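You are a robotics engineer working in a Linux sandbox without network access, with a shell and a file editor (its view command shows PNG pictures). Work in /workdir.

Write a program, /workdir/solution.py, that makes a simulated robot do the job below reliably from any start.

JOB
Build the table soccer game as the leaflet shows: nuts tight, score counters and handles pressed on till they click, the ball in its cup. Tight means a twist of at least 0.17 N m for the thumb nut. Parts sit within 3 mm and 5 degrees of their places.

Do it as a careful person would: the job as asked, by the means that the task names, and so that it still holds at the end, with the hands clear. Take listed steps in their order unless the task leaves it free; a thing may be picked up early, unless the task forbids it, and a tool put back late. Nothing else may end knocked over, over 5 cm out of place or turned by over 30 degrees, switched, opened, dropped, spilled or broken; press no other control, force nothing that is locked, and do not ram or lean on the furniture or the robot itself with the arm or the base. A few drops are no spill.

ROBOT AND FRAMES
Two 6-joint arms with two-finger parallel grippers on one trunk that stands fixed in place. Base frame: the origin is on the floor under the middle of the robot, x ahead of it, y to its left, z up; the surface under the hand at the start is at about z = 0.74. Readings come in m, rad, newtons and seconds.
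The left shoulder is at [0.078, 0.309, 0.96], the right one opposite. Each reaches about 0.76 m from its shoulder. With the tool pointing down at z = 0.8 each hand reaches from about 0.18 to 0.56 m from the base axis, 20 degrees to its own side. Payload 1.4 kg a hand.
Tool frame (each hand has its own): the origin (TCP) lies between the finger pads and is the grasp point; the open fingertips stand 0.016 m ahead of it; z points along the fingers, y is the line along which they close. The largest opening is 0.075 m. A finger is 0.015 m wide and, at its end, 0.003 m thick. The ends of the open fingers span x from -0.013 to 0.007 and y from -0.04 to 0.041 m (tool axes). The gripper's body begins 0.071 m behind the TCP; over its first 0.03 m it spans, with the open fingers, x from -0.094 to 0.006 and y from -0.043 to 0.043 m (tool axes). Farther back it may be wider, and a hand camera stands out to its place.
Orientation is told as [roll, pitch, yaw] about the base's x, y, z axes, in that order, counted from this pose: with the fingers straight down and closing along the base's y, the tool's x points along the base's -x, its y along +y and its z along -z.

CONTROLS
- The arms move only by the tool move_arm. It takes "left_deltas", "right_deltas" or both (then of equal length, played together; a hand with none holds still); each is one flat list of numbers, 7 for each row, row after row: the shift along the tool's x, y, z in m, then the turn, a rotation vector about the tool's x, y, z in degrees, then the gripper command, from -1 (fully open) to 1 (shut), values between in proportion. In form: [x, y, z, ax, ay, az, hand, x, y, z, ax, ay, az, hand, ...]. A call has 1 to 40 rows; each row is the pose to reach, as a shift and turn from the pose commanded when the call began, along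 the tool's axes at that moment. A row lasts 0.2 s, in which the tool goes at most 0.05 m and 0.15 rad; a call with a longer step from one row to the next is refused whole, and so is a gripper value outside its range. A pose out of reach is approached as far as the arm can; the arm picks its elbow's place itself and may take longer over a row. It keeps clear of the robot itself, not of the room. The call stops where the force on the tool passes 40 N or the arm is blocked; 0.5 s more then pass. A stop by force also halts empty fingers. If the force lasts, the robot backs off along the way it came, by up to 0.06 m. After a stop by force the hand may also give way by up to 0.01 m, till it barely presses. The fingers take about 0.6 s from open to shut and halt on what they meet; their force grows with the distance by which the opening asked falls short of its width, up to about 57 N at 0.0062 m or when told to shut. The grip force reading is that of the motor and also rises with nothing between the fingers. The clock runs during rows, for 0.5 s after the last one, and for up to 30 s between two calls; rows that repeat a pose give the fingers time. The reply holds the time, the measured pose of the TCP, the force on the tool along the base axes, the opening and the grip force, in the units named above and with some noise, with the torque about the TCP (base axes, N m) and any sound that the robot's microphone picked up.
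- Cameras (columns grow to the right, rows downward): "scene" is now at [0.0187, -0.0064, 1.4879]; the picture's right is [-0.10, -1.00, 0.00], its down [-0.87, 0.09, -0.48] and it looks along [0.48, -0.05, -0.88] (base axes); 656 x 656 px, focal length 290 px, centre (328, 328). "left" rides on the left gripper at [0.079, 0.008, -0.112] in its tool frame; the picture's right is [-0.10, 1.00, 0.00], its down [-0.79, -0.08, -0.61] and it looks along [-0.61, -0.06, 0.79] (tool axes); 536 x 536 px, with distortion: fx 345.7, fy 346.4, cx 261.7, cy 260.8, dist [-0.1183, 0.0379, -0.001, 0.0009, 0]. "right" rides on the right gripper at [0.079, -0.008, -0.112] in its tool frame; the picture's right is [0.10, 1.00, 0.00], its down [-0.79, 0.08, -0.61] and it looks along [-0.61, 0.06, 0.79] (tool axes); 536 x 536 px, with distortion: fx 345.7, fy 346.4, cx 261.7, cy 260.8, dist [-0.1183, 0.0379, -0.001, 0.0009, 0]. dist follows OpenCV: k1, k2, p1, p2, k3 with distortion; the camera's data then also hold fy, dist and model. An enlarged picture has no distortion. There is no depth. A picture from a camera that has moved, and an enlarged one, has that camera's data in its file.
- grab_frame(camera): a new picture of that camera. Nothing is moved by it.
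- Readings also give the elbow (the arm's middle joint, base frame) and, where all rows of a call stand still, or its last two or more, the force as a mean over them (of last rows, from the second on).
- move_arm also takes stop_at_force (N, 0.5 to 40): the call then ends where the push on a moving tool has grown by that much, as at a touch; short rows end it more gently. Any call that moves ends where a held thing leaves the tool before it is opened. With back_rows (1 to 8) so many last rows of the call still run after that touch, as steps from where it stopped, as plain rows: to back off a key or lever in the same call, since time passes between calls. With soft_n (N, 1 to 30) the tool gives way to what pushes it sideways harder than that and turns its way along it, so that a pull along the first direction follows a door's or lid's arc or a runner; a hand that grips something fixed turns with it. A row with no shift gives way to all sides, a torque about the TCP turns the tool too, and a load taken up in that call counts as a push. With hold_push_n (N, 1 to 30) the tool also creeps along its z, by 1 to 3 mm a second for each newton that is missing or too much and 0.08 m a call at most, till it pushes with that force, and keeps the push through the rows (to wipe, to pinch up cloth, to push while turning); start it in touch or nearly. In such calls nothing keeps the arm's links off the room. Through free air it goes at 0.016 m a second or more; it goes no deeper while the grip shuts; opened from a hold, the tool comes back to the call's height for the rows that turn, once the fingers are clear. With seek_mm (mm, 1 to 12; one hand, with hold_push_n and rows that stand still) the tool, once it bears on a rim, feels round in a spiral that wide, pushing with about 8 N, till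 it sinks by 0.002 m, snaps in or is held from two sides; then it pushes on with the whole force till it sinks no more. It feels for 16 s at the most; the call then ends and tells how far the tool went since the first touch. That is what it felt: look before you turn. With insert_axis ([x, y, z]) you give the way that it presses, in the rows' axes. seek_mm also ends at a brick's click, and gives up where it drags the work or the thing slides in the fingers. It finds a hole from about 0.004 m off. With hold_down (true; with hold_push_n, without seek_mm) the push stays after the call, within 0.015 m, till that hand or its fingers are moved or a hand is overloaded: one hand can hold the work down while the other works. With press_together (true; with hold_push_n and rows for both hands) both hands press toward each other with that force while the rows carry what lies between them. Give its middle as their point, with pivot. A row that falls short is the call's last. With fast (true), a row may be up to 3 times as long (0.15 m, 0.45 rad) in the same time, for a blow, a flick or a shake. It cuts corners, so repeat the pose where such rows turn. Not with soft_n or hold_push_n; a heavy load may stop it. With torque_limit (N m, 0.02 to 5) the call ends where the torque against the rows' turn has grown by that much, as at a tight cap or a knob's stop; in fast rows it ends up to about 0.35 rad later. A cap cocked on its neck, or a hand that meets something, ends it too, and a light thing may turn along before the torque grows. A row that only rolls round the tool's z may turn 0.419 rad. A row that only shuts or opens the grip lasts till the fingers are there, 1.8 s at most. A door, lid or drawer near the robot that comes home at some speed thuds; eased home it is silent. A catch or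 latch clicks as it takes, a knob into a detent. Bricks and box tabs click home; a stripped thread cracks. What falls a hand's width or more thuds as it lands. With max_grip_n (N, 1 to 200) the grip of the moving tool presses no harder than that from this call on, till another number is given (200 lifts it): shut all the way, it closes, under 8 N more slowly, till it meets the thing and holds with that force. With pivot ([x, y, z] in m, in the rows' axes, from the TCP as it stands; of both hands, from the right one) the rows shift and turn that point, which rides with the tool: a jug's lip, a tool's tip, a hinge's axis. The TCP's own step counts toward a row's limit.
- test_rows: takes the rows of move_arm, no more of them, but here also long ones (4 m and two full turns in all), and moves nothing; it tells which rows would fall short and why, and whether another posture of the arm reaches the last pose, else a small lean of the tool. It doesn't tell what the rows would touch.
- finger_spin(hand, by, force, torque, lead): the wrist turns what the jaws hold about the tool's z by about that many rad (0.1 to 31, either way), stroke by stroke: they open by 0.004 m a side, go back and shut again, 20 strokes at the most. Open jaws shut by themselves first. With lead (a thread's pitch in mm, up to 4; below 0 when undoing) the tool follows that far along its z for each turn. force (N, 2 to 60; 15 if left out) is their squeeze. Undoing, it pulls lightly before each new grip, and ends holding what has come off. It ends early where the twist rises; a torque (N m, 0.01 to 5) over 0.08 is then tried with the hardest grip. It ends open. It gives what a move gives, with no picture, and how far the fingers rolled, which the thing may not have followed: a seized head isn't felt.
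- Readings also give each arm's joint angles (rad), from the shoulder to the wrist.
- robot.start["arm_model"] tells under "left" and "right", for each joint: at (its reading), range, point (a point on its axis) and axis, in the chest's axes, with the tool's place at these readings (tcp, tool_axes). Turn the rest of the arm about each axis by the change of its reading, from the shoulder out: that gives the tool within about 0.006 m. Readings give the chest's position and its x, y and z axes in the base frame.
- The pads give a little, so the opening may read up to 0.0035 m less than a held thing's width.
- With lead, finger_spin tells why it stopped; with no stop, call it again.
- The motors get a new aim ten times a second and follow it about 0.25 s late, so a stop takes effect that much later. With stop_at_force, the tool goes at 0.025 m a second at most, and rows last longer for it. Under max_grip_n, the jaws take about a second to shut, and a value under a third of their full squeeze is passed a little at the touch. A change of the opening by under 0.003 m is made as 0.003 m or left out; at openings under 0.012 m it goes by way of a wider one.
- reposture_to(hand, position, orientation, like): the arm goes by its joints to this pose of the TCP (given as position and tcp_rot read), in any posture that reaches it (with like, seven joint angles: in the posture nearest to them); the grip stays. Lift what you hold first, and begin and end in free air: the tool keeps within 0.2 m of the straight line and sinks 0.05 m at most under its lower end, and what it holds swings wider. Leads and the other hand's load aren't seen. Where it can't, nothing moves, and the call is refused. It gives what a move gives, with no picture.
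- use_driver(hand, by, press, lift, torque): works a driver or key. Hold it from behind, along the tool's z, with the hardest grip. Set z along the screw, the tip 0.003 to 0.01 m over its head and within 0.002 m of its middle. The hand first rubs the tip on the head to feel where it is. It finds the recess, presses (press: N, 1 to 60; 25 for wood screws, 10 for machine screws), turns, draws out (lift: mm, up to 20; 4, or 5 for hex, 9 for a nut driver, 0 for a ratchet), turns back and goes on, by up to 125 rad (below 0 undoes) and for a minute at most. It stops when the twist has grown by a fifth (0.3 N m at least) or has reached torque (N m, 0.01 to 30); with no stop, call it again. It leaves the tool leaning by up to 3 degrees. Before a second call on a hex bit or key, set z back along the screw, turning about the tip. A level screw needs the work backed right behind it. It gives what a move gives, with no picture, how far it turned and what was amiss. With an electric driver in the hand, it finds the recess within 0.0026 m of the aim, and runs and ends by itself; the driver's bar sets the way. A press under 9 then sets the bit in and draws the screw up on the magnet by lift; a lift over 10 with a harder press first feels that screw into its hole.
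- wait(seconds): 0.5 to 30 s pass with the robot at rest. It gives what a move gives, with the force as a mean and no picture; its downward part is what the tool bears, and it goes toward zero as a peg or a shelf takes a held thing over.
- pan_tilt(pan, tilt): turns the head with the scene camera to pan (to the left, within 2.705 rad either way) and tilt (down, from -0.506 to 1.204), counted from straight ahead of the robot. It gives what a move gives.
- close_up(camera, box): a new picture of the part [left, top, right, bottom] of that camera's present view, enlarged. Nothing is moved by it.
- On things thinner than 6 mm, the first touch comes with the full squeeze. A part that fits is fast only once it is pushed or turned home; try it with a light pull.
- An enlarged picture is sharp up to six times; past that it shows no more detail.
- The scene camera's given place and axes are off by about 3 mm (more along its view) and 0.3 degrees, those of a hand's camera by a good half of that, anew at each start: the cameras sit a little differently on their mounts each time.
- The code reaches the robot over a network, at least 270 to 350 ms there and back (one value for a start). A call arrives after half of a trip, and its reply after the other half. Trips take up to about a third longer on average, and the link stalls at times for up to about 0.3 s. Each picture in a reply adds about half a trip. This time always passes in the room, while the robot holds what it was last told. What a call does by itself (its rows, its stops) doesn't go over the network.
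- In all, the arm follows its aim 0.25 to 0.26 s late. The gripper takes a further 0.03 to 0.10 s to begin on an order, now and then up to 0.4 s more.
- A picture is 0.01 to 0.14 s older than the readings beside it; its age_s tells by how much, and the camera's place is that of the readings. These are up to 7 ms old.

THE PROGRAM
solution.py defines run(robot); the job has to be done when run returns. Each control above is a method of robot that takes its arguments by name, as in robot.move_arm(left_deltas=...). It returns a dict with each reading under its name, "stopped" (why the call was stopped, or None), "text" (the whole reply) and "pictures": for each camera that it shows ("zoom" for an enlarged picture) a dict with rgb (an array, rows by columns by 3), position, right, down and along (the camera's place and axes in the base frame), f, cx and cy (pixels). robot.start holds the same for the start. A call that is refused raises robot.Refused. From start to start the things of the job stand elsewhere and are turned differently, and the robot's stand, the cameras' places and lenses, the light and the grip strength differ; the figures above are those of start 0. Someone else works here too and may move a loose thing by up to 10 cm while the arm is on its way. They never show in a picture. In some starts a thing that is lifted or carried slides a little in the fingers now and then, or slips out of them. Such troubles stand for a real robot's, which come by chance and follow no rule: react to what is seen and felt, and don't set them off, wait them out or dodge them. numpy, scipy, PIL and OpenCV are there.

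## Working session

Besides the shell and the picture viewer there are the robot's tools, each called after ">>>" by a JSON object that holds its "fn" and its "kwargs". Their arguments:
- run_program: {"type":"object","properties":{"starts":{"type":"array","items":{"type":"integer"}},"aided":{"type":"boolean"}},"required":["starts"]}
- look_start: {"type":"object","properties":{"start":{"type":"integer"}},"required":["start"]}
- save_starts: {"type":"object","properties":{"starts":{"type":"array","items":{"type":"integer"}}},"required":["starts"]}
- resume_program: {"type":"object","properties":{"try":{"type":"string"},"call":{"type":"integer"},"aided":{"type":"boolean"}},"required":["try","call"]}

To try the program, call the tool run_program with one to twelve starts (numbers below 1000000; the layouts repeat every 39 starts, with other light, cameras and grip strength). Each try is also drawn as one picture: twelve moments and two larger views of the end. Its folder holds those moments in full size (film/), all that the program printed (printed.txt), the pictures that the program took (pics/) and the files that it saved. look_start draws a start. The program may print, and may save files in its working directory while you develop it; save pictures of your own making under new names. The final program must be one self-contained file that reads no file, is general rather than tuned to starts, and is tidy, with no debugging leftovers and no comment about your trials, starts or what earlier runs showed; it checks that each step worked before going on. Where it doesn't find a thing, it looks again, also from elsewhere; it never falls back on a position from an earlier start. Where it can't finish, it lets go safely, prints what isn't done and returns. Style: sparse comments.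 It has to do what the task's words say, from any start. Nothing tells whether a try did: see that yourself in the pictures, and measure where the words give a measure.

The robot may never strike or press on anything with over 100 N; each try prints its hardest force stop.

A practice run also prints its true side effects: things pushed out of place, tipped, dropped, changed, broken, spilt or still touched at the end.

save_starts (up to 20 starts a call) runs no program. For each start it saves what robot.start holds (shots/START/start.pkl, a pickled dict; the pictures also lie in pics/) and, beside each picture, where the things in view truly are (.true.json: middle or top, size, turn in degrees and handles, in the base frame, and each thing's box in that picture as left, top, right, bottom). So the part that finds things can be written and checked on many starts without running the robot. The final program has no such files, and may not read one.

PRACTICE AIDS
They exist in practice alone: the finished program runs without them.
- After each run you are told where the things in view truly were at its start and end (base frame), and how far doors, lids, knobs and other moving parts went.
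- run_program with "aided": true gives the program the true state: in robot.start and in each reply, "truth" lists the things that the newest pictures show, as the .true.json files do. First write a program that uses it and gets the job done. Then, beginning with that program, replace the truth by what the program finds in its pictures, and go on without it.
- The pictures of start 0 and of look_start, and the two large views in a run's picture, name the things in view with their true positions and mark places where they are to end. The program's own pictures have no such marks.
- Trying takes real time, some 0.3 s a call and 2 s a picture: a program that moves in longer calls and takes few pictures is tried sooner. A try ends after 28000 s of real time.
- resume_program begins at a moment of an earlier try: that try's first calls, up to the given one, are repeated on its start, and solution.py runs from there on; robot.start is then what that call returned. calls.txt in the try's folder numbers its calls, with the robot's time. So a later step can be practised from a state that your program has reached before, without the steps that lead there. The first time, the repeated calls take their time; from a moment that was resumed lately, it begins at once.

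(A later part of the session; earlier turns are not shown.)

```bash
cd /workdir; cat src/h_scene.py src/g_find.py
```

```text
# ---------------------------------------------------------------- the scene

CRUISE = 0.11
PARK = {"left": frame((0.28, 0.42, 0.97), DOWN), "right": frame((0.28, -0.42, 0.97), DOWN)}
REACH = np.minimum(*(norm(CELLS - base[:2], axis=2) for base in BASE.values()))
BLOCK = Body([box(-150, 150, -95, 95, -1, 58)], step=100)


def cells(P):
    return tuple(np.moveaxis(np.clip(np.rint((P[..., :2] - CORNER) / CELL).astype(int), 0, np.array(GRID) - 1), -1, 0))


def footprint(bodies):
    mask = np.zeros(GRID, np.uint8)
    for body, T, *_ in bodies:
        cv2.fillConvexPoly(mask, cv2.convexHull(np.int32((put(T, body.corners)[:, 1::-1] - CORNER[::-1]) / CELL + 0.5)), 1)
    return mask > 0


def distance_from(mask):
    return cv2.distanceTransform(np.uint8(~mask), cv2.DIST_L2, 5) * CELL


class Thing:
    """A body whose pose is kept relative to what carries it: a hand, another thing or nothing."""

    def __init__(self, kind, pose, base=None):
        self.kind, self.body = kind, kind.body
        self.move(pose, base)
        self.gripped = self.rested = None
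        self.faced, self.fast, self.stuck, self.doubts = kind not in (GOAL, HANDLE), False, False, 0

    def move(self, pose, base=None):
        self.base, self.local = base, pose if base is None else inv(base.pose) @ pose

    @property
    def pose(self):
        return self.local if self.base is None else self.base.pose @ self.local

    def box(self, margin=0.0):
        return put(self.pose, list(itertools.product(*zip(self.body.low - margin, self.body.high + margin))))


class Room:
    """What a hand or a part could run into, and the hand poses at which something went amiss."""

    def __init__(self, things, heights, misses):
        self.things, self.heights, self.misses = [(t.body, inv(t.pose), t.box(0.02)) for t in things], heights, misses
        self.points = np.concatenate([put(t.pose, t.body.p) for t in things])

    def missed(self, W):
        return sum(norm(W[:3, 3] - M[:3, 3]) < 0.025 and norm(W[:3, :3] - M[:3, :3]) < 0.4 for M in self.misses)

    def around(self, body, T):
        """The clearance of a body, up to 0.02 m, from all but the table."""
        P = put(T, np.r_[body.p, body.corners])
        tall = self.heights[cells(P)]
        least = np.min(P[:, 2] - TABLE - tall, initial=0.02, where=tall > 0)
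        for other, back, bounds in self.things:
            near = P[np.all((P > bounds.min(0)) & (P < bounds.max(0)), 1)]
            if len(near):
                least = min(least, other.distance(put(back, near)).min())
        near = put(inv(T), self.points[self.points[:, 2] > P[:, 2].min() - 0.01])
        near = near[np.all((near > body.low - 0.02) & (near < body.high + 0.02), 1)]
        return min(least, body.distance(near).min()) if len(near) else least


class Scene:
    """What is known of the table, and the ways to move over it and learn more."""

    def __init__(self, robot):
        self.arms = self.left, self.right = Arm(robot, "left"), Arm(robot, "right")
        self.calibration = Calibration(self.arms)
        self.things, self.album, self.misses = [], [], []
        self.table = CELLS[..., 0] > 0.15
        self.heights = np.float32((CELLS[..., 0] > 0.7) | (CELLS[..., 1] > 0.52)) * 0.22

    def other(self, arm):
        return self.right if arm is self.left else self.left

    def bodies(self, *but):
        return [(thing.body, thing.pose, 2 * MM) for thing in self.things if thing not in but]

    def room(self, *but):
        return Room([thing for thing in self.things if thing not in but], self.heights, self.misses)

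    def look(self, arm, points=None):
        picture = arm.snap(points)
        screens = [(hand_at(round(arm.width / MM), False), arm.pose, 2 * MM), *self.other(arm).bulk()]
        view = View(picture, arm.pose @ arm.eye, screens, self.bodies(), self.table, arm.shade)
        view.arm, view.q, arm.shade = arm, arm.q, view.shade
        return view

    def headroom(self, T, points, skyline=None):
        """How far these points of the tool stay above a skyline, or above the cruising height and all that is tall."""
        P = put(T, points)
        least = np.maximum(CRUISE, self.heights[cells(P)] + 0.02) if skyline is None else skyline[cells(P)]
        return (P[:, 2] - TABLE - least).min()

    def skyline(self, load):
        """The heights at which a load is carried: clear of all things, yet low, so that a slip does little harm."""
        slopes = [thing.box()[:, 2].max() - TABLE - np.maximum(distance_from(footprint([(thing.body, thing.pose)])) - 0.02, 0)
                  for thing in self.things if thing is not load]
        return np.max([self.heights + 0.008, *slopes], 0) + 0.022

    def load(self, arm):
        """What a hand should be holding, if anything."""
        return next((thing for thing in self.things if thing.base is arm), None)

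    def travel(self, arm, T, rest=2, alone=True):
        """Up, across and down to a pose; if alone, with the other arm out of the way."""
        def raised(T):
            for _ in range(2):
                T = arm.lifted(T, max(extra - self.headroom(T, points, skyline), 0))
            return T

        if alone:
            self.park(self.other(arm))
        load, points, skyline, pace = self.load(arm), np.r_[arm.hand.corners, arm.hand.p[::3]], None, 1.0
        if load:
            points, skyline = np.r_[points, put(load.local, load.body.p[::3])], self.skyline(load)
            pace = 0.35 if load.kind is BALL else 0.75
        for extra in (0, 0.04):
            if not arm.exact:
                arm.glide(raised(arm.pose))
                arm.anchor()
            A, A2, B2 = arm.pose, raised(arm.pose), raised(T)
            poses = np.array([raised(arm.pose_at(q)) for q in np.linspace(*map(arm.reading_for, (A2, B2)), 18)])
            heights = poses[:, 2, 3]
            dips = np.minimum(np.maximum.accumulate(heights), np.maximum.accumulate(heights[::-1])[::-1]) - heights
            path = arm.paced([arm.reading_for(arm.lifted(*lift)) for lift in zip(poses, dips)], pace)
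            if norm(gap(A, A2)) > 0.003:
                path = arm.line(A, A2, pace) + path
            if norm(gap(T, B2)) > 0.003:
                path += arm.line(B2, T, pace)
            if arm.follow(path, rest=rest):
                return
            if load and not arm.holding():
                raise Trouble(f"the {load.kind.name} was dropped")
        raise Trouble("a move was cut short")

    def visit(self, arm, T):
        """Takes an empty hand toward a viewpoint, and looks from where it has got to."""
        arm.opening = OPEN
        with contextlib.suppress(Trouble):
            self.travel(arm, T)
        return self.look(arm)

    def park(self, arm):
        if norm(gap(arm.pose, PARK[arm.side])[:3]) > 0.05:
            self.travel(arm, PARK[arm.side], 0, False)

    def nearest(self, point):
        return sorted(self.arms, key=lambda arm: norm(BASE[arm.side] - point) + 0.2 * norm(arm.pose[:3, 3] - point))

    def overlook(self, point, distance, count=1, arms=None, slants=(0, 15, 30, 45, 55)):
        """Takes an empty hand to look at a point, from so many sides."""
        views = []
        for arm in arms or self.nearest(point):
            for T in arm.viewpoints(point, distance, slants):
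                apart = all(norm((T @ arm.eye - view.pose)[:3, 3]) > 0.4 * distance for view in views)
                if len(views) < count and apart and self.headroom(T, hand_at(75).corners) > -0.015:
                    views.append(self.visit(arm, T))
            if views:
                return views
        raise Trouble("a place cannot be looked at")

    # ------------------------------------------------------------ the first survey

    def discover(self, arm, kind, places):
        """Looks for a landmark from here, and then over each of these places."""
        for place in [None, *places]:
            view = self.overlook(np.array([*place, TABLE]), 0.36, 1, [arm], (15, 30))[0] if place else self.look(arm)
            self.album.append(view)
            found = find_landmark(view, kind)
            if found.score > 0.6 and found.count > 250:
                thing = Thing(kind, found.pose)
                thing.mark = self.calibration.landmark(found.pose)
                self.things.append(thing)
                self.sighted(view, found, thing)
                return thing
        raise Trouble(f"the {kind.name} was not found")

    def sighted(self, view, found, landmark):
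        self.calibration.add(view, found, landmark.mark)
        for thing in self.things:
            thing.move(self.calibration.pose(thing.mark))
        for view in self.album:
            view.pose = view.arm.pose_at(view.q) @ view.arm.eye

    def calibrate(self, arm, count):
        """Looks at the landmarks from the postures that tell most about the arm's errors."""
        calibration, done = self.calibration, []
        for _ in range(count):
            offers = []
            for thing, (distance, x) in itertools.product(self.things, ((0.25, -0.08), (0.3, 0.04), (0.38, 0), (0.45, 0))):
                for T in arm.viewpoints(thing.pose[:3, 3] + [x, 0, 0.03], distance, (0, 20, 40, 55), range(-180, 180, 30)):
                    q = arm.reading_for(T)
                    if self.headroom(T, arm.hand.corners) > 0.03 and all(np.abs(q - p).max() > 0.35 for p in done):
                        A, noise = calibration.linear(arm, q, thing.pose, thing.mark)
                        news = np.linalg.solve(noise + loose(0.3, 0.1), A @ calibration.spread @ A.T)
                        offers.append((np.linalg.slogdet(np.eye(6) + news)[1] - 0.6 * np.abs(q - arm.q).max(), T, thing))
            if not offers:
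                return
            _, T, thing = max(offers, key=lambda offer: offer[0])
            done.append(arm.reading_for(T))
            view = self.visit(arm, T)
            self.album.append(view)
            found = fit([view], thing.body, thing.pose, calibration.doubt(view, thing.pose, thing.mark))
            if found.score < 0.62:
                found = max(found, find_landmark(view, thing.kind), key=lambda f: f.score)
            if found.score > 0.6 and found.count > 150:
                self.sighted(view, found, thing)

    def sweep(self, arm, wanted, most, before=(), distance=0.31):
        """Yields views that between them cover the wanted cells, as far as this arm can see them."""
        def covered(eye):
            q = put(inv(eye), P)
            far, (x, y) = norm(q, axis=1), q[:, :2].T / np.abs(q[:, 2])
            shown = (q[:, 2] > 0) & (np.abs(x) < 0.7) & (y > -0.72) & (y < -0.08) & (far < 0.47) & (eye[2, 3] - TABLE > 0.62 * far)
            q = put(back, P[shown])
            shown[shown] = BLOCK.inside(q) | ~BLOCK.hides(q, put(back, eye[:3, 3]), 0)
            return shown

        P, back = GROUND[::8, ::8][wanted[::8, ::8]], inv(self.case.pose)
        enough = min(12, 0.15 * len(P))
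        for view in before:
            P = P[~covered(view.pose)]
        targets = np.unique(np.round(P / 0.1), axis=0) * [0.1, 0.1, 0] + Z * TABLE
        T = np.array([T for p in targets for T in arm.viewpoints(p, distance, (5, 25, 40), range(-180, 180, 45))
                      if self.headroom(T, arm.hand.corners) > 0.01])
        covers = np.array([covered(t @ arm.eye) for t in T])
        for _ in range(most if len(T) else 0):
            best = np.argmax(covers.sum(1) / (1.5 + np.abs(joints(arm.side, T) - arm.q).max(1)))
            if covers[best].sum() <= enough:
                return
            covers = covers[:, ~covers[best]]
            yield self.visit(arm, T[best])

    def survey(self):
        wanted = self.table & (REACH < 0.76) & (np.abs(CELLS[..., 1]) < 0.62)
        self.park(self.left)
        self.case = self.discover(self.right, CASE, [(0.45, -0.15), (0.45, -0.35), (0.45, 0)])
        self.calibrate(self.right, 7)
        self.album += self.sweep(self.right, wanted & (CELLS[..., 1] < 0), 8, self.album)
        self.park(self.right)
        rack = self.discover(self.left, FULL_RACK, [(0.42, 0.42), (0.58, 0.42), (0.45, 0.2)])
        self.calibrate(self.left, 9)
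        self.album += self.sweep(self.left, wanted, 8, self.album)
        self.rack = Thing(RACK, rack.pose)
        self.things = [self.case, self.rack]
        self.things += [Thing(kind, rack.pose @ frame(np.array([x, 0, 45]) * MM), self.rack) for kind, x in zip(RODS, RACKED)]
        chart = Chart(self.album, self.bodies())
        self.map_table(chart)
        self.collect(chart)
        self.map_heights(chart)

    def map_table(self, chart):
        clear = cv2.morphologyEx(np.uint8(chart.layer() > 0.7), cv2.MORPH_OPEN, np.ones((7, 7)))
        taken = footprint(self.bodies())
        labels = cv2.connectedComponents(clear | (distance_from(taken) < 0.015), connectivity=4)[1]
        top = np.isin(labels, labels[taken]) & (clear > 0)
        self.table = cv2.fillConvexPoly(np.zeros(GRID, np.uint8), cv2.convexHull(np.argwhere(top)[:, ::-1].copy()), 1) > 0

    def map_heights(self, chart):
        """Carves the space over unexplained cells wherever a view looked through it at the bare table."""
        x, y = np.moveaxis(CELLS, -1, 0)
        margins = (x > 0.64) & (y > -0.45) | (x > 0.28) & (y > self.rack.pose[1, 3])
        solid = margins & (chart.layer() < 0.4) & (distance_from(footprint(self.bodies())) > 0.03)
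        through = [cv2.erode(np.uint8(view.bare & free), np.ones((5, 5))) for view, free in zip(chart.views, chart.free)]
        heights = np.zeros(GRID, np.float32)
        for level in np.arange(0.02, 0.25, 0.02):
            for view, mask in zip(chart.views, through):
                if view.pose[2, 3] > TABLE + level + 0.03:
                    ahead = (GROUND + Z * level - view.pose[:3, 3]) @ view.pose[:3, 2] > 0.03
                    solid &= ~(ahead & (view.from_above(mask, level) > 0.9))
            heights[cv2.morphologyEx(np.uint8(solid), cv2.MORPH_OPEN, np.ones((5, 5))) > 0] = level + 0.02
        self.heights = cv2.dilate(heights, np.ones((7, 7)))

    def candidates(self, chart, kind, count, rests=None, floors=(0.0,)):
        """Things of a kind that a chart may show, each with its worth from 0 to 1."""
        offers, base = [], chart.base
        allowed = distance_from(footprint([(base.body, base.pose)]) if base else self.table) < 0.01
        for floor in floors:
            spots = [spot for spot in chart.spot(kind, rests, count=100, floor=floor) if allowed[cells(spot[1][:3, 3])]]
            for likeness, T in spots[:count]:
                found, overlap = chart.examine(kind, T)
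                if found.score > (0.45 if base else 0.3) and overlap > 0.5:
                    offers.append((likeness * found.score * overlap, Thing(kind, found.pose if base else kind.settled(found.pose), base)))
        return offers

    def collect(self, chart):
        """Adds the loose things that the first survey shows."""
        offers = [offer for kind, count in LOOSE.items() for offer in self.candidates(chart, kind, count + 14, [0])]
        added = []
        for worth, thing in sorted(offers, key=lambda offer: -offer[0]):
            own = footprint([(thing.body, thing.pose)])
            shared = (own & footprint([(t.body, t.pose) for t in added])).sum() / own.sum()
            if worth > 0.12 and shared < 0.25 and sum(t.kind is thing.kind for t in added) < LOOSE[thing.kind]:
                added.append(thing)
                log("found", thing.kind.name, thing.pose[:2, 3] * 1000, round(np.degrees(yaw_of(thing.pose))), round(worth, 2))
        self.things += added

# ---------------------------------------------------------------- finding things by colour

class Chart:
    """The table from above: what some views agree on, apart from what known things cover in them.

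    A base is a known thing that is searched like the table.
    """

    def __init__(self, views, known=(), base=None):
        self.views, self.known, self.base = views, known, base
        covers = [other for other in known if base is None or other[0] is not base.body]
        self.free = [view.open & ~view.shadow(covers) for view in views]
        self.layers = {}

    def layer(self, tint=None, level=0.0):
        """How much of each cell has this colour at this height; with no colour, how much is bare."""
        if (tint, level) not in self.layers:
            total, seen = np.zeros((2, *GRID), np.float32)
            for view, free in zip(self.views, self.free):
                weight = view.sharpness(GROUND[::5, ::5] + [2 * CELL, 2 * CELL, 0])
                weight = cv2.resize(np.float32(weight), GRID[::-1])
                total += weight * view.from_above((tint(view.image) if tint else view.bare) * free, level)
                seen += weight * view.from_above(free, level)
            self.layers[tint, level] = total / (seen + 0.02)
        return self.layers[tint, level]

    def spot(self, kind, rests=None, least=0.4, count=6, floor=0.0):
        """Rough poses, the best first, at which a kind's colours show if it lies so high above the table."""
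        found = []
        for rest in range(len(kind.rests)) if rests is None else rests:
            plans = [self.layer(tint, level + floor) for tint, level, _ in kind.stencils(rest, 0.0)]
            at = np.argwhere(sum(plans) > 0.5)
            if len(at) < 12:
                continue
            low, high = np.maximum(at.min(0) - 20, 0), at.max(0) + 20
            plans = [plan[low[0]:high[0], low[1]:high[1]] for plan in plans]
            yaws = kind.headings(rest)
            scores = np.array([sum(cv2.filter2D(plan, -1, stencil, borderType=cv2.BORDER_CONSTANT)
                                   for plan, (*_, stencil) in zip(plans, kind.stencils(rest, yaw))) for yaw in yaws])
            best = scores.max(0)
            for i, j in np.argwhere((best > least) & (best == cv2.dilate(best, np.ones((13, 13))))):
                pose = flat(*CELLS[low[0] + i, low[1] + j], yaws[scores[:, i, j].argmax()], TABLE + floor) @ kind.rests[rest]
                found.append((best[i, j], pose))
        return sorted(found, key=lambda f: -f[0])[:count]

    def clearest(self, kind, T, count=3):
        P = put(T, kind.body.p[::7])
        worth = []
        for view, free in zip(self.views, self.free):
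            u, v = np.int32(np.clip(view.pixels(P), -1, view.size)).T + 1
            worth.append(np.mean(np.pad(free, 1)[v, u] * view.sharpness(P)))
        return [i for i in np.argsort(worth)[::-1][:count] if worth[i] > 0.15 * max(worth)]

    def examine(self, kind, T):
        """The fitted pose, and from 0 to 1 how well edges and colour bear it out."""
        chosen = self.clearest(kind, T)
        spread = resting(T, 4, 6 * (kind.yaws > 1), *(7, 6) * bool(self.base))
        found = fit([self.views[i] for i in chosen], kind.body, T, spread, self.known, kind.tint)
        both = either = 1e-6
        for i in chosen:
            view = self.views[i]
            near = view.shadow([(kind.body, found.pose, 5 * MM)]) & self.free[i]
            own, tinted = view.shadow([(kind.paint, found.pose, 0)])[near], kind.patches[0][0](view.image[near])
            both, either = both + own @ tinted, either + np.maximum(own, tinted).sum()
        return found, both / either


def find_landmark(view, kind, others=()):
    """The case or the full rack, in a picture whose camera may be some degrees off."""
    best = Fit(None)
    for _, T in Chart([view]).spot(kind, least=0.2, count=3):
        sight = T[:3, :3].T @ (T[:3, 3] - view.pose[:3, 3])
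        spread = loose(4, 3.5)
        spread[:3, :3] += np.outer(sight, sight) * 0.04 ** 2
        found = fit([view], kind.body, T, spread, others, rounds=2)
        found = fit([view], kind.body, found.pose, spread / 2, others)
        best = max(best, found, key=lambda f: f.score * (f.count > 100))
        if best.score > 0.65:
            break
    return best
```

```bash
cd /workdir; cat src/k_job.py
```

```text
# ---------------------------------------------------------------- the job

class Seat:
    """A part's place in the case, and how far (mm and degrees) the part may be off it.

    The part slides in along the way by the depth; it has entered from the catch on, and may be let go the spare
    short of its place or at one of the offsets. The hand leans no more than the lean there.
    """

    def __init__(self, name, kind, place, yaw, travel, leeway, way=-Z, lean=35, offsets=()):
        self.name, self.kind, self.way, self.lean = name, kind, way, lean
        (self.depth, self.catch, self.spare), self.leeway = np.array(travel) * MM, np.array(leeway, float)
        self.local = frame(np.array(place) * MM + Z * FEET * MM, turn(Z * rad(yaw)))
        offsets = [np.eye(4), *offsets]
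        self.ends = np.array([self.local @ D @ S for D in offsets for S in kind.twins])
        self.costs = np.repeat([norm(D[:3, 3]) / 0.003 + norm(rotvec(D[:3, :3])) for D in offsets], len(kind.twins))
        self.standoff = self.depth + (0.037 if kind in (HANDLE, BALL) else 0.01)
        self.thing, self.done, self.shunned = None, False, []

    def fitting(self, arms, T):
        """The ends with the case at a pose, and what it costs to lean, come up to them and press with each grip."""
        ends, way = T @ self.ends, T[:3, :3] @ self.way
        W = np.tile(ends[:, None] @ self.kind.grasps, (1, len(arms), 1, 1))
        costs = self.costs[:, None] + np.where(tilt_of(W) > self.lean, np.inf, (tilt_of(W) / 35) ** 2)
        costs += efforts(arms, self.kind, frame(-way * self.standoff) @ ends)
        for end, grip in np.argwhere(np.isfinite(costs) & (self.kind in COUNTERS)):
            costs[end, grip] += max(32 - arms[grip // len(self.kind.grasps)].strength(W[end, grip], way), 0) / 8
        return ends, costs

    def strain(self, T):
        """How badly the case stands for this seat at each of these poses."""
        P, (x, y), yaw = T[:, :3] @ self.local[:, 3], T[:, :2, 3].T, np.arctan2(T[:, 1, 0], T[:, 0, 0])
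        skew, ahead = wrap(2 * yaw) / 2, T[:, 0, 0] > 0
        aslant = {side: skew - np.arctan2(*(P - base).T[1::-1]) for side, base in BASE.items()}
        if self.kind is HANDLE:
            cost = ((P[:, 0] - 0.375) / 0.115) ** 6 + ((y + 0.04) / 0.04) ** 2 + (skew / rad(3.5) + 0.2) ** 2
        elif self.kind is BALL:
            cost = ((x - np.where(ahead, 0.46, 0.35)) / 0.02) ** 2 + ((y + np.where(ahead, 0.03, 0.24)) / 0.04) ** 2 + (skew / rad(10) - 1.2) ** 2
        elif self.kind in RODS:
            cost = stretch(T[:, :3, 3], "left", 0.6) + stretch(P, "right", 0.53) + (aslant["right"] / rad(22)) ** 4
        else:
            far, gain = {RAIL: (0.55, 0), NUT: (0.5, 0), GOAL: (0.5, 0.06)}.get(self.kind, (0.5, 0.02))
            cost = np.minimum(*(stretch(P, side, far + gain * np.minimum(aslant[side] ** 2 / 0.25, 1)) for side in BASE))
            cost += np.exp((0.262 - P[:, 0]) / 0.005) * (self.kind in COUNTERS)
        return cost + sum(4 * np.exp(-np.sum((T - S)[:, :2, 3] ** 2, 1) / 0.02 ** 2 - (wrap(yaw - yaw_of(S)) / 0.15) ** 2) for S in self.shunned)


def stretch(P, side, far):
    """How awkward it is for an arm to work at these points."""
    r = norm(P[:, :2] - BASE[side][:2], axis=1)
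    return np.exp((r - far) / 0.008) + np.exp((0.19 - r) / 0.01) + np.exp((0.246 - P[:, 0]) / 0.005)


def slot(kind, x, yaw):
    """A rod's place; one picked up lying on its side goes in with its men's feet toward the middle."""
    rolled = frame(R=turn(Y * np.pi / 2 * np.sign(x) * np.cos(rad(yaw))))
    return Seat(kind.name, kind, (x, 0, 50), yaw, (7, 4.5, 2.6), (2.5, 15, 2.5, 2, 60, 2), lean=46, offsets=[rolled])


def handle_seat(rod):
    """The handle's place with the rod pushed to its stop."""
    x, outward = rod.local[0, 3] / MM, round(rod.local[1, 1])
    seat = Seat(f"handle of the {rod.name}", HANDLE, (x, 146 * outward, 50), 90 - 90 * outward, (20.5, 4, 2), (3, 6, 3, 5, 60, 5), -Y * outward, 10)
    seat.rod = rod
    return seat


def between(A, B, t):
    return frame(A[:3, 3] + t * (B[:3, 3] - A[:3, 3]), A[:3, :3] @ turn(t * rotvec(A[:3, :3].T @ B[:3, :3])))


class Job(Hands):
    def __init__(self, robot):
        super().__init__(robot)
        goals = [Seat("goal", GOAL, (x, 0, 30), yaw, (44, 3.5, 1.5), (3, 2.5, 2.5, 4, 4, 4)) for x, yaw in ((-154.3, 180), (154.3, 0))]
        reds, blues = [slot(RODS[2], -100, 0), slot(RODS[3], 34, 0)], [slot(RODS[0], -34, 180), slot(RODS[1], 100, 180)]
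        rails = [Seat("side rail", RAIL, (0, y, 60), 0, (24, 4, 1.5), (2.5, 2.5, 2.5, 5, 1, 1)) for y in (89, -89)]
        nuts = [Seat("thumb nut", NUT, (x, y, 78), 0, (6, 2.8, 2.6), (2.5, 2.5, 4, 8, 8, 360)) for x in (-132, 132) for y in (89, -89)]
        counters = [Seat(kind.name, kind, (x, 0, 55.5), 0, (7, 2.5, 3.5), (2.5, 2.5, 2.5, 3, 5, 3), lean=16) for kind, x in zip(COUNTERS, (-144, 144))]
        cup = Seat("ball", BALL, (*CUP, 43.5), 0, (0, -1.5, 3), (3, 3, 4, 360, 360, 360), lean=50, offsets=[frame(Z * h * MM) for h in (4, 8, 12, 16)])
        self.steps = [goals, reds, blues, rails, nuts, counters, [handle_seat(rod) for rod in reds + blues], [cup]]

    def seats(self):
        return [seat for step in self.steps for seat in step]

    def loose_parts(self, kind=None):
        seated = [seat.thing for seat in self.seats()]
        return [t for t in self.things if t not in seated and t.kind in (*LOOSE, *RODS) and kind in (None, t.kind)]

    def build(self):
        self.survey()
        checkpoint(self, True)
        for step in self.steps:
            self.work_through(step)

    def work_through(self, step):
        """Fills a step's seats: of two slots the farther first, else the one that is handiest as the case stands."""
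        def urgency(seat):
            if seat.kind in RODS:
                return -put(self.case.pose, seat.local[:3, 3])[0]
            return seat.strain(self.case.pose[None])[0]

        while not all(seat.done for seat in step):
            self.complete(min((seat for seat in step if not seat.done), key=urgency))

    def complete(self, seat):
        for attempt in range(9):
            try:
                if attempt:
                    self.regroup()
                if attempt in (3, 5, 7):
                    seat.shunned.append(self.case.pose)
                self.bring_case(seat)
                if seat.thing is None:
                    self.mount(seat)
                if seat.kind is NUT:
                    self.screw(seat)
                if seat.kind is HANDLE:
                    self.clamp(seat)
                    self.centre(seat)
                seat.done = True
                log("DONE", seat.name)
                checkpoint(self)
                return
            except Trouble as trouble:
                log("TROUBLE", trouble)
                print(f"{seat.name}: {trouble}")
        raise Trouble(f"the {seat.name} could not be fitted")

    # ------------------------------------------------------------ moving the case

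    def barred(self, T):
        """The cells that must be free for the case, with all that is on it, to be dragged to a pose and used there."""
        parts = [self.case] + [seat.thing for seat in self.seats() if seat.thing]
        parts = [(part.body, inv(self.case.pose) @ part.pose) for part in parts]
        swept = footprint([(body, between(self.case.pose, T, t) @ local) for body, local in parts for t in np.linspace(0, 1, 9)])
        return (distance_from(swept) < 0.01) | (distance_from(footprint([(CASE.body, T)])) < 0.02)

    def in_the_way(self, barred):
        return [t for t in self.loose_parts() if t.base is None and t.kind is not RING and barred[cells(put(t.pose, t.body.p))].any()]

    def shoving(self, T):
        """For each of these poses, how hard the case would crowd the ring or the rack on its way there."""
        start, costs = self.case.pose, 0
        spots = [(t.pose[:3, 3], 0.028) for t in self.things if t.kind is RING] + [(p, 0.1) for p in self.rack.box()[::2]]
        share = np.linspace(0, 1, 9)[:, None]
        spin = np.exp(-1j * (yaw_of(start) + share * wrap(np.arctan2(T[:, 1, 0], T[:, 0, 0]) - yaw_of(start))))
        for point, margin in spots:
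            p = spin * ((point - start[:3, 3] - share[..., None] * (T - start)[:, :3, 3]) @ [1, 1j, 0])
            clear = np.maximum(np.abs(p.real) - 0.176, np.abs(p.imag) - 0.095)
            costs += (np.maximum(np.minimum(margin, clear[0]) - clear.min(0), 0) / 0.003) ** 2
        return costs

    def choose_stand(self, seat):
        """Where the case should stand for a seat, and if it can for later ones: on the table, with little to clear away."""
        start, inland = self.case.pose, distance_from(~self.table)
        T = np.array([flat(0, 0, yaw + np.pi * (start[0, 0] < 0)) for yaw in rad(range(-42, 43, 3))])
        places = GROUND[84:184:2, 152:320:4].reshape(-1, 1, 3)
        T = np.tile(T, (len(places), 1, 1, 1))
        T[..., :3, 3] = places
        footing = np.min([inland[cells(T @ np.r_[foot * MM, 1])] for foot in box(-130, 130, -75, 75, 0, 0)[0]], 0)
        T, footing = T[footing > 0.003], footing[footing > 0.003]
        costs = seat.strain(T) + sum(np.minimum(other.strain(T) / 1.5, 1) ** 2 for other in self.seats() if not other.done and other is not seat)
        costs += self.shoving(T) + np.exp((0.007 - footing) / 0.003) + 0.5 * ~self.table[cells(T @ seat.local[:, 3])]
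        costs += 2 * norm((T - start)[:, :2, 3], axis=1) + 0.6 * norm((T - start)[:, :2, 0], axis=1)
        best = np.inf, start
        order = np.argsort(costs)
        for i in np.r_[order[:100], order[100:1000:5], order[1000:10000:30]]:
            if costs[i] < best[0]:
                clearing = sum({RAIL: 1.5, BALL: 1.2}.get(t.kind, 0.7) + 10 * t.stuck for t in self.in_the_way(self.barred(T[i])))
                best = min(best, (costs[i] + clearing, T[i]), key=lambda offer: offer[0])
        log("stand", seat.name, round(best[0], 1), best[1][:2, 3] * 1000, round(np.degrees(yaw_of(best[1]))), seat.strain(np.array([start, best[1]])))
        return best[1]

    def bring_case(self, seat):
        case = self.case
        if seat.strain(case.pose[None])[0] < 1.5:
            return
        stand, rise = self.choose_stand(seat), MM
        for _ in range(5):
            off, (now, then) = gap(stand, case.pose), seat.strain(np.array([case.pose, stand]))
            if now < then + 1 or norm(off[:2]) + 0.15 * abs(off[5]) < 0.005:
                return
            self.clear(self.barred(stand))
            riders = [seat.thing for seat in self.seats()]
            hop = route(self.arms, self.room(case), case, (stand[None], [0]), there=self.room(case, *riders))
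            if hop is None:
                raise Trouble("the case cannot be gripped")
            if self.take(case, hop):
                start, off = case.pose, gap(case.pose, stand)
                steps = int(norm(off[:2]) / 0.015 + abs(off[5]) / 0.06) + 1
                poses = [shifted(between(start, stand, min(t / steps, 1)), Z * (rise if t < steps else MM)) @ inv(case.local)
                         for t in range(1, steps + 3)]
                if not self.haul(hop.arm, poses, 3 * unit((poses[0] - hop.arm.pose)[:3, 3])):
                    rise = 0.009
                case.move(CASE.settled(case.pose))
                self.let_go(hop.arm, hop.openings[1])
            self.find_case()
            log("case off", mmd(gap(stand, case.pose)))

    def removal(self, thing, barred=False):
        """A carry that takes a thing to a free spot, if there is one."""
        placed, _, costs = free_spots(thing.kind, self.taken(thing) | barred)
        return route(self.arms, self.room(thing), thing, (placed, costs + 4 * norm(placed[:, :3, 3] - BASE["right"], axis=1)))

    def clear(self, barred):
        for _ in range(30):
            in_way = self.in_the_way(barred)
            if not in_way:
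                return
            for thing in in_way:
                hop = self.removal(thing, barred)
                if hop:
                    if self.take(thing, hop):
                        self.lay(thing, hop.pose, hop.openings[1])
                    break
            else:
                if not any(self.fetch(thing) for thing in in_way):
                    break
        for thing in in_way:
            thing.stuck = True
        raise Trouble("the way for the case could not be cleared")

    # ------------------------------------------------------------ putting parts in their places

    def stopovers(self, thing):
        """Where a thing may be set down on its way: a rod in the empty slots, the rest on the table."""
        if thing.kind not in RODS:
            return [], free_spots(thing.kind, self.taken(thing))
        used = [t.local[0, 3] / MM for t in self.things if t.kind in RODS and t.base is self.case and t is not thing]
        slots = [slot(thing.kind, x, yaw) for x in SLOTS for yaw in (0, 180) if all(abs(x - u) > 10 for u in used)]
        slots, placed, costs = zip(*((seat, *end) for seat in slots for end in zip(*seat.fitting(self.arms, self.case.pose))))
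        return slots, (np.array(placed), self.case.pose @ np.array([seat.local for seat in slots]), np.array(costs) + 1)

    def mount(self, seat):
        """Brings a part of the right kind to its seat, in as many carries as it takes."""
        for _ in range(16):
            parts = [thing for thing in self.loose_parts(seat.kind) if thing.doubts < 5]
            parts, offers = parts or [self.hunt(seat.kind, self.case.pose[:3, 3])], []
            for thing in parts:
                slots, stops = self.stopovers(thing)
                hop = route(self.arms, self.room(thing), thing, seat.fitting(self.arms, CASE.settled(self.case.pose)), stops)
                if hop:
                    offers.append((hop, thing, slots))
            if not offers:
                if not any(thing.base is None and not self.removal(thing) and self.fetch(thing) for thing in parts):
                    seat.shunned.append(self.case.pose)
                    raise Trouble("it cannot be brought to its place")
                continue
            hop, thing, slots = min(offers, key=lambda offer: offer[0].cost + offer[1].doubts)
            if not thing.faced:
                self.face(thing)
            elif not self.take(thing, hop):
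                continue
            elif hop.stop < 0:
                if self.insert(thing, seat, hop):
                    seat.thing = thing
                    return
            elif slots:
                self.insert(thing, slots[hop.stop], hop)
            else:
                self.lay(thing, hop.pose, hop.openings[1])
        raise Trouble("it does not stay in its place")

    def insert(self, thing, seat, hop):
        """Puts the thing in the hand into a seat and lets go. True if it then shows there."""
        arm, way = hop.arm, self.case.pose[:3, :3] @ seat.way
        local = min(seat.ends, key=lambda local: norm(gap(self.case.pose @ local, hop.pose)))
        before = shifted(self.case.pose @ local @ inv(thing.local), -way * (seat.standoff + 0.002))
        self.travel(arm, arm.lifted(before, 0))
        home = self.enter(thing, seat, local) and self.slide(thing, seat, local)
        if home and seat.kind in COUNTERS:
            home = thing.fast = self.press({arm: way}, min(arm.strength(arm.pose, way), 36))
        if not home and arm.holding():
            self.misses.append(hop.pose @ hop.grasp)
            thing.faced, thing.doubts = seat.kind not in (GOAL, HANDLE), 1
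            arm.glide(arm.lifted(before, 0), 0.3)
            raise Trouble("it did not go in")
        thing.move(thing.pose, self.case)
        self.let_go(arm, hop.openings[1])
        if self.seated(thing, seat, self.sight(arm, thing)) or thing.fast or self.inspect(thing, seat):
            return thing.fast or seat.kind not in COUNTERS
        if not self.locate(thing):
            self.recover(thing)
        return False

    def seated(self, thing, seat, views):
        """Measures a part that should lie in a seat, and tells whether it does."""
        local = min((seat.local @ S for S in seat.kind.twins), key=lambda local: norm(gap(self.case.pose @ local, thing.pose)))
        spread = np.minimum(seat.leeway, 12) * 0.6
        found, *wider = (self.measure(thing, views[::-1], loose(k * spread[:3], k * spread[3:]), self.case.pose @ local) for k in (1, 3))
        found = max(found, *wider, key=lambda fit: fit.score + 0.06 * (fit is found))
        thing.move(found.pose, self.case)
        off = gap(local, thing.local)
        log("seated", seat.name, mmd(off), round(found.score, 2))
        return found.score > 0.45 and np.all(np.abs(np.r_[off[:3] / MM, np.degrees(off[3:])]) < seat.leeway)

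    def inspect(self, thing, seat):
        """Looks at a seat from above."""
        arm = self.overlook(put(self.case.pose, seat.local[:3, 3]), 0.27)[0].arm
        return self.seated(thing, seat, self.sight(arm, thing))

    # ------------------------------------------------------------ nuts and handles

    def screw(self, seat):
        """Turns a nut down stroke by stroke, till the wrist lags by the twist that it meets or the hardest grip slips."""
        nut, home = seat.thing, shifted(seat.local, -Z * 0.006)
        arm, poses = stroke(self.arms, self.room(nut), put(self.case.pose, home[:3, 3]))
        if arm is None:
            raise Trouble("it cannot be turned")
        log("stroke", arm.side, len(poses) * 6, tilt_of(poses[0]).round())
        height, lags, bias, slips = (nut.local - home)[2, 3], [0.6], np.zeros(3), 0
        arm.opening = 0.042
        self.travel(arm, arm.lifted(frame(nut.pose[:3, 3]) @ poses[0], 0.025))
        for count in range(40):
            W = frame(put(self.case.pose, home[:3, 3] + Z * np.clip(height, 0, 0.006))) @ poses
            if count:
                back = np.array([arm.reading_for(shifted(T, Z * 0.007)) for T in W])
                arm.follow(arm.paced([arm.q, *back[norm(back - arm.q, axis=1).argmin()::-1]], 2.4), rest=0, fast=True)
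            for _ in range(3):
                arm.peck(shifted(W[0], -bias), -Z)
                miss = (arm.pose - W[0])[:3, 3]
                bias += 0.7 * np.clip(miss, -0.004, 0.004)
                if norm(miss) < 0.0018:
                    break
            twist, slipped = arm.twist([arm.reading_for(T) for T in W], -2 * Z * (height > 0.0035), lags)
            found = self.measure(nut, self.sight(arm, nut)[::-1], loose([1, 1, 2], [1, 1, 0]), self.case.pose @ shifted(home, Z * height))
            nut.move(found.pose, self.case)
            height = (nut.local - home)[2, 3]
            log("  stroke", count, "miss", miss * 1000, "twist %.2f slipped %d height %.1f score %.2f" % (twist, slipped, height * 1000, found.score))
            if found.score < 0.4 and slipped:
                seat.thing = None
                raise Trouble("it came off")
            slips += (slipped or twist > 0.17) and height < 0.003
            if twist > TIGHT and height < 0.003 or slips > 5:
                return
        raise Trouble("it does not get tight")

    def clamp(self, seat):
        """Squeezes a handle onto its rod between the shut fingers of both hands."""
        if seat.thing.fast:
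            return
        rod, x, outward = seat.rod.thing, seat.local[0, 3], -seat.way[1]
        rod.move(self.case.pose @ shifted(seat.rod.local, seat.way * 0.012), self.case)
        faces = [((x, -0.098 * outward, 0.0645), -seat.way, -0.12), (put(seat.thing.local, Y * 0.031), seat.way, 0.02)]
        loads, limit = {}, 38
        for point, way, slope in faces:
            way = self.case.pose[:3, :3] @ way
            arm = self.left if way[1] < 0 else self.right
            T, force = poke(arm, self.room(), put(self.case.pose, point), way)
            if T is None:
                raise Trouble("it cannot be pressed")
            local, bias = inv(self.case.pose) @ T, np.zeros(3)
            arm.opening = 0
            self.travel(arm, shifted(T, -0.02 * way), alone=not loads)
            self.sight(arm, seat.thing)
            for _ in range(5):
                T = shifted(self.case.pose @ local, -0.003 * way)
                arm.peck(shifted(T, -bias), way)
                miss = (arm.pose - T)[:3, 3]
                bias += 0.8 * miss
                log("  poke", arm.side, round(force), miss * 1000)
                if norm(miss) < 0.002:
                    break
            loads[arm], limit = unit(way + Z * slope), min(limit, force)
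        seat.thing.fast = self.press(loads, limit)
        for arm, way in loads.items():
            arm.glide(shifted(arm.pose, -0.015 * way), 0.4, rest=0)
            self.let_go(arm, 0)
        self.find_case()
        if not seat.thing.fast:
            raise Trouble("it did not click")

    def centre(self, seat):
        """Draws a rod back to the middle by its handle, which also shows that the handle holds."""
        handle, rod = seat.thing, seat.rod.thing
        for _ in range(5):
            handle.move(rod.pose @ frame(Y * 0.1575), rod)
            if abs(rod.local[1, 3]) < 0.0025:
                return
            shift = -rod.local[1, 3] * self.case.pose[:3, 1]
            hop = route(self.arms, self.room(handle), handle, (shifted(handle.pose, shift)[None], [0]))
            if hop and self.take(handle, hop):
                self.haul(hop.arm, [shifted(hop.arm.pose, shift * share) for share in (0.6, 1, 1, 1)], unit(shift))
                handle.move(handle.pose, self.case)
                self.let_go(hop.arm, hop.openings[1])
            self.inspect(rod, seat.rod)

    def finish(self):
        """Sets down what the hands hold, and takes them out of the way."""
        for arm in sorted(self.arms, key=lambda arm: self.load(arm) is None):
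            try:
                if self.load(arm) and arm.holding():
                    self.put_down(self.load(arm))
            except Trouble:
                arm.glide(shifted(arm.pose, Z * (TABLE - self.load(arm).box()[:, 2].min())), 0.3, stop_at_force=8)
            if self.load(arm):
                self.things.remove(self.load(arm))
            try:
                self.let_go(arm, arm.opening or OPEN)
                self.park(arm)
            except Trouble as trouble:
                print(f"The {arm.side} arm could not be parked: {trouble}")


def run(robot):
    job = Job(robot)
    try:
        job.build()
    except Trouble as trouble:
        print(f"Stopped, as {trouble}.")
    job.finish()
    missing = [seat.name for seat in job.seats() if not seat.done]
    print("Not done: " + ", ".join(missing) if missing else "The game is built.")
```

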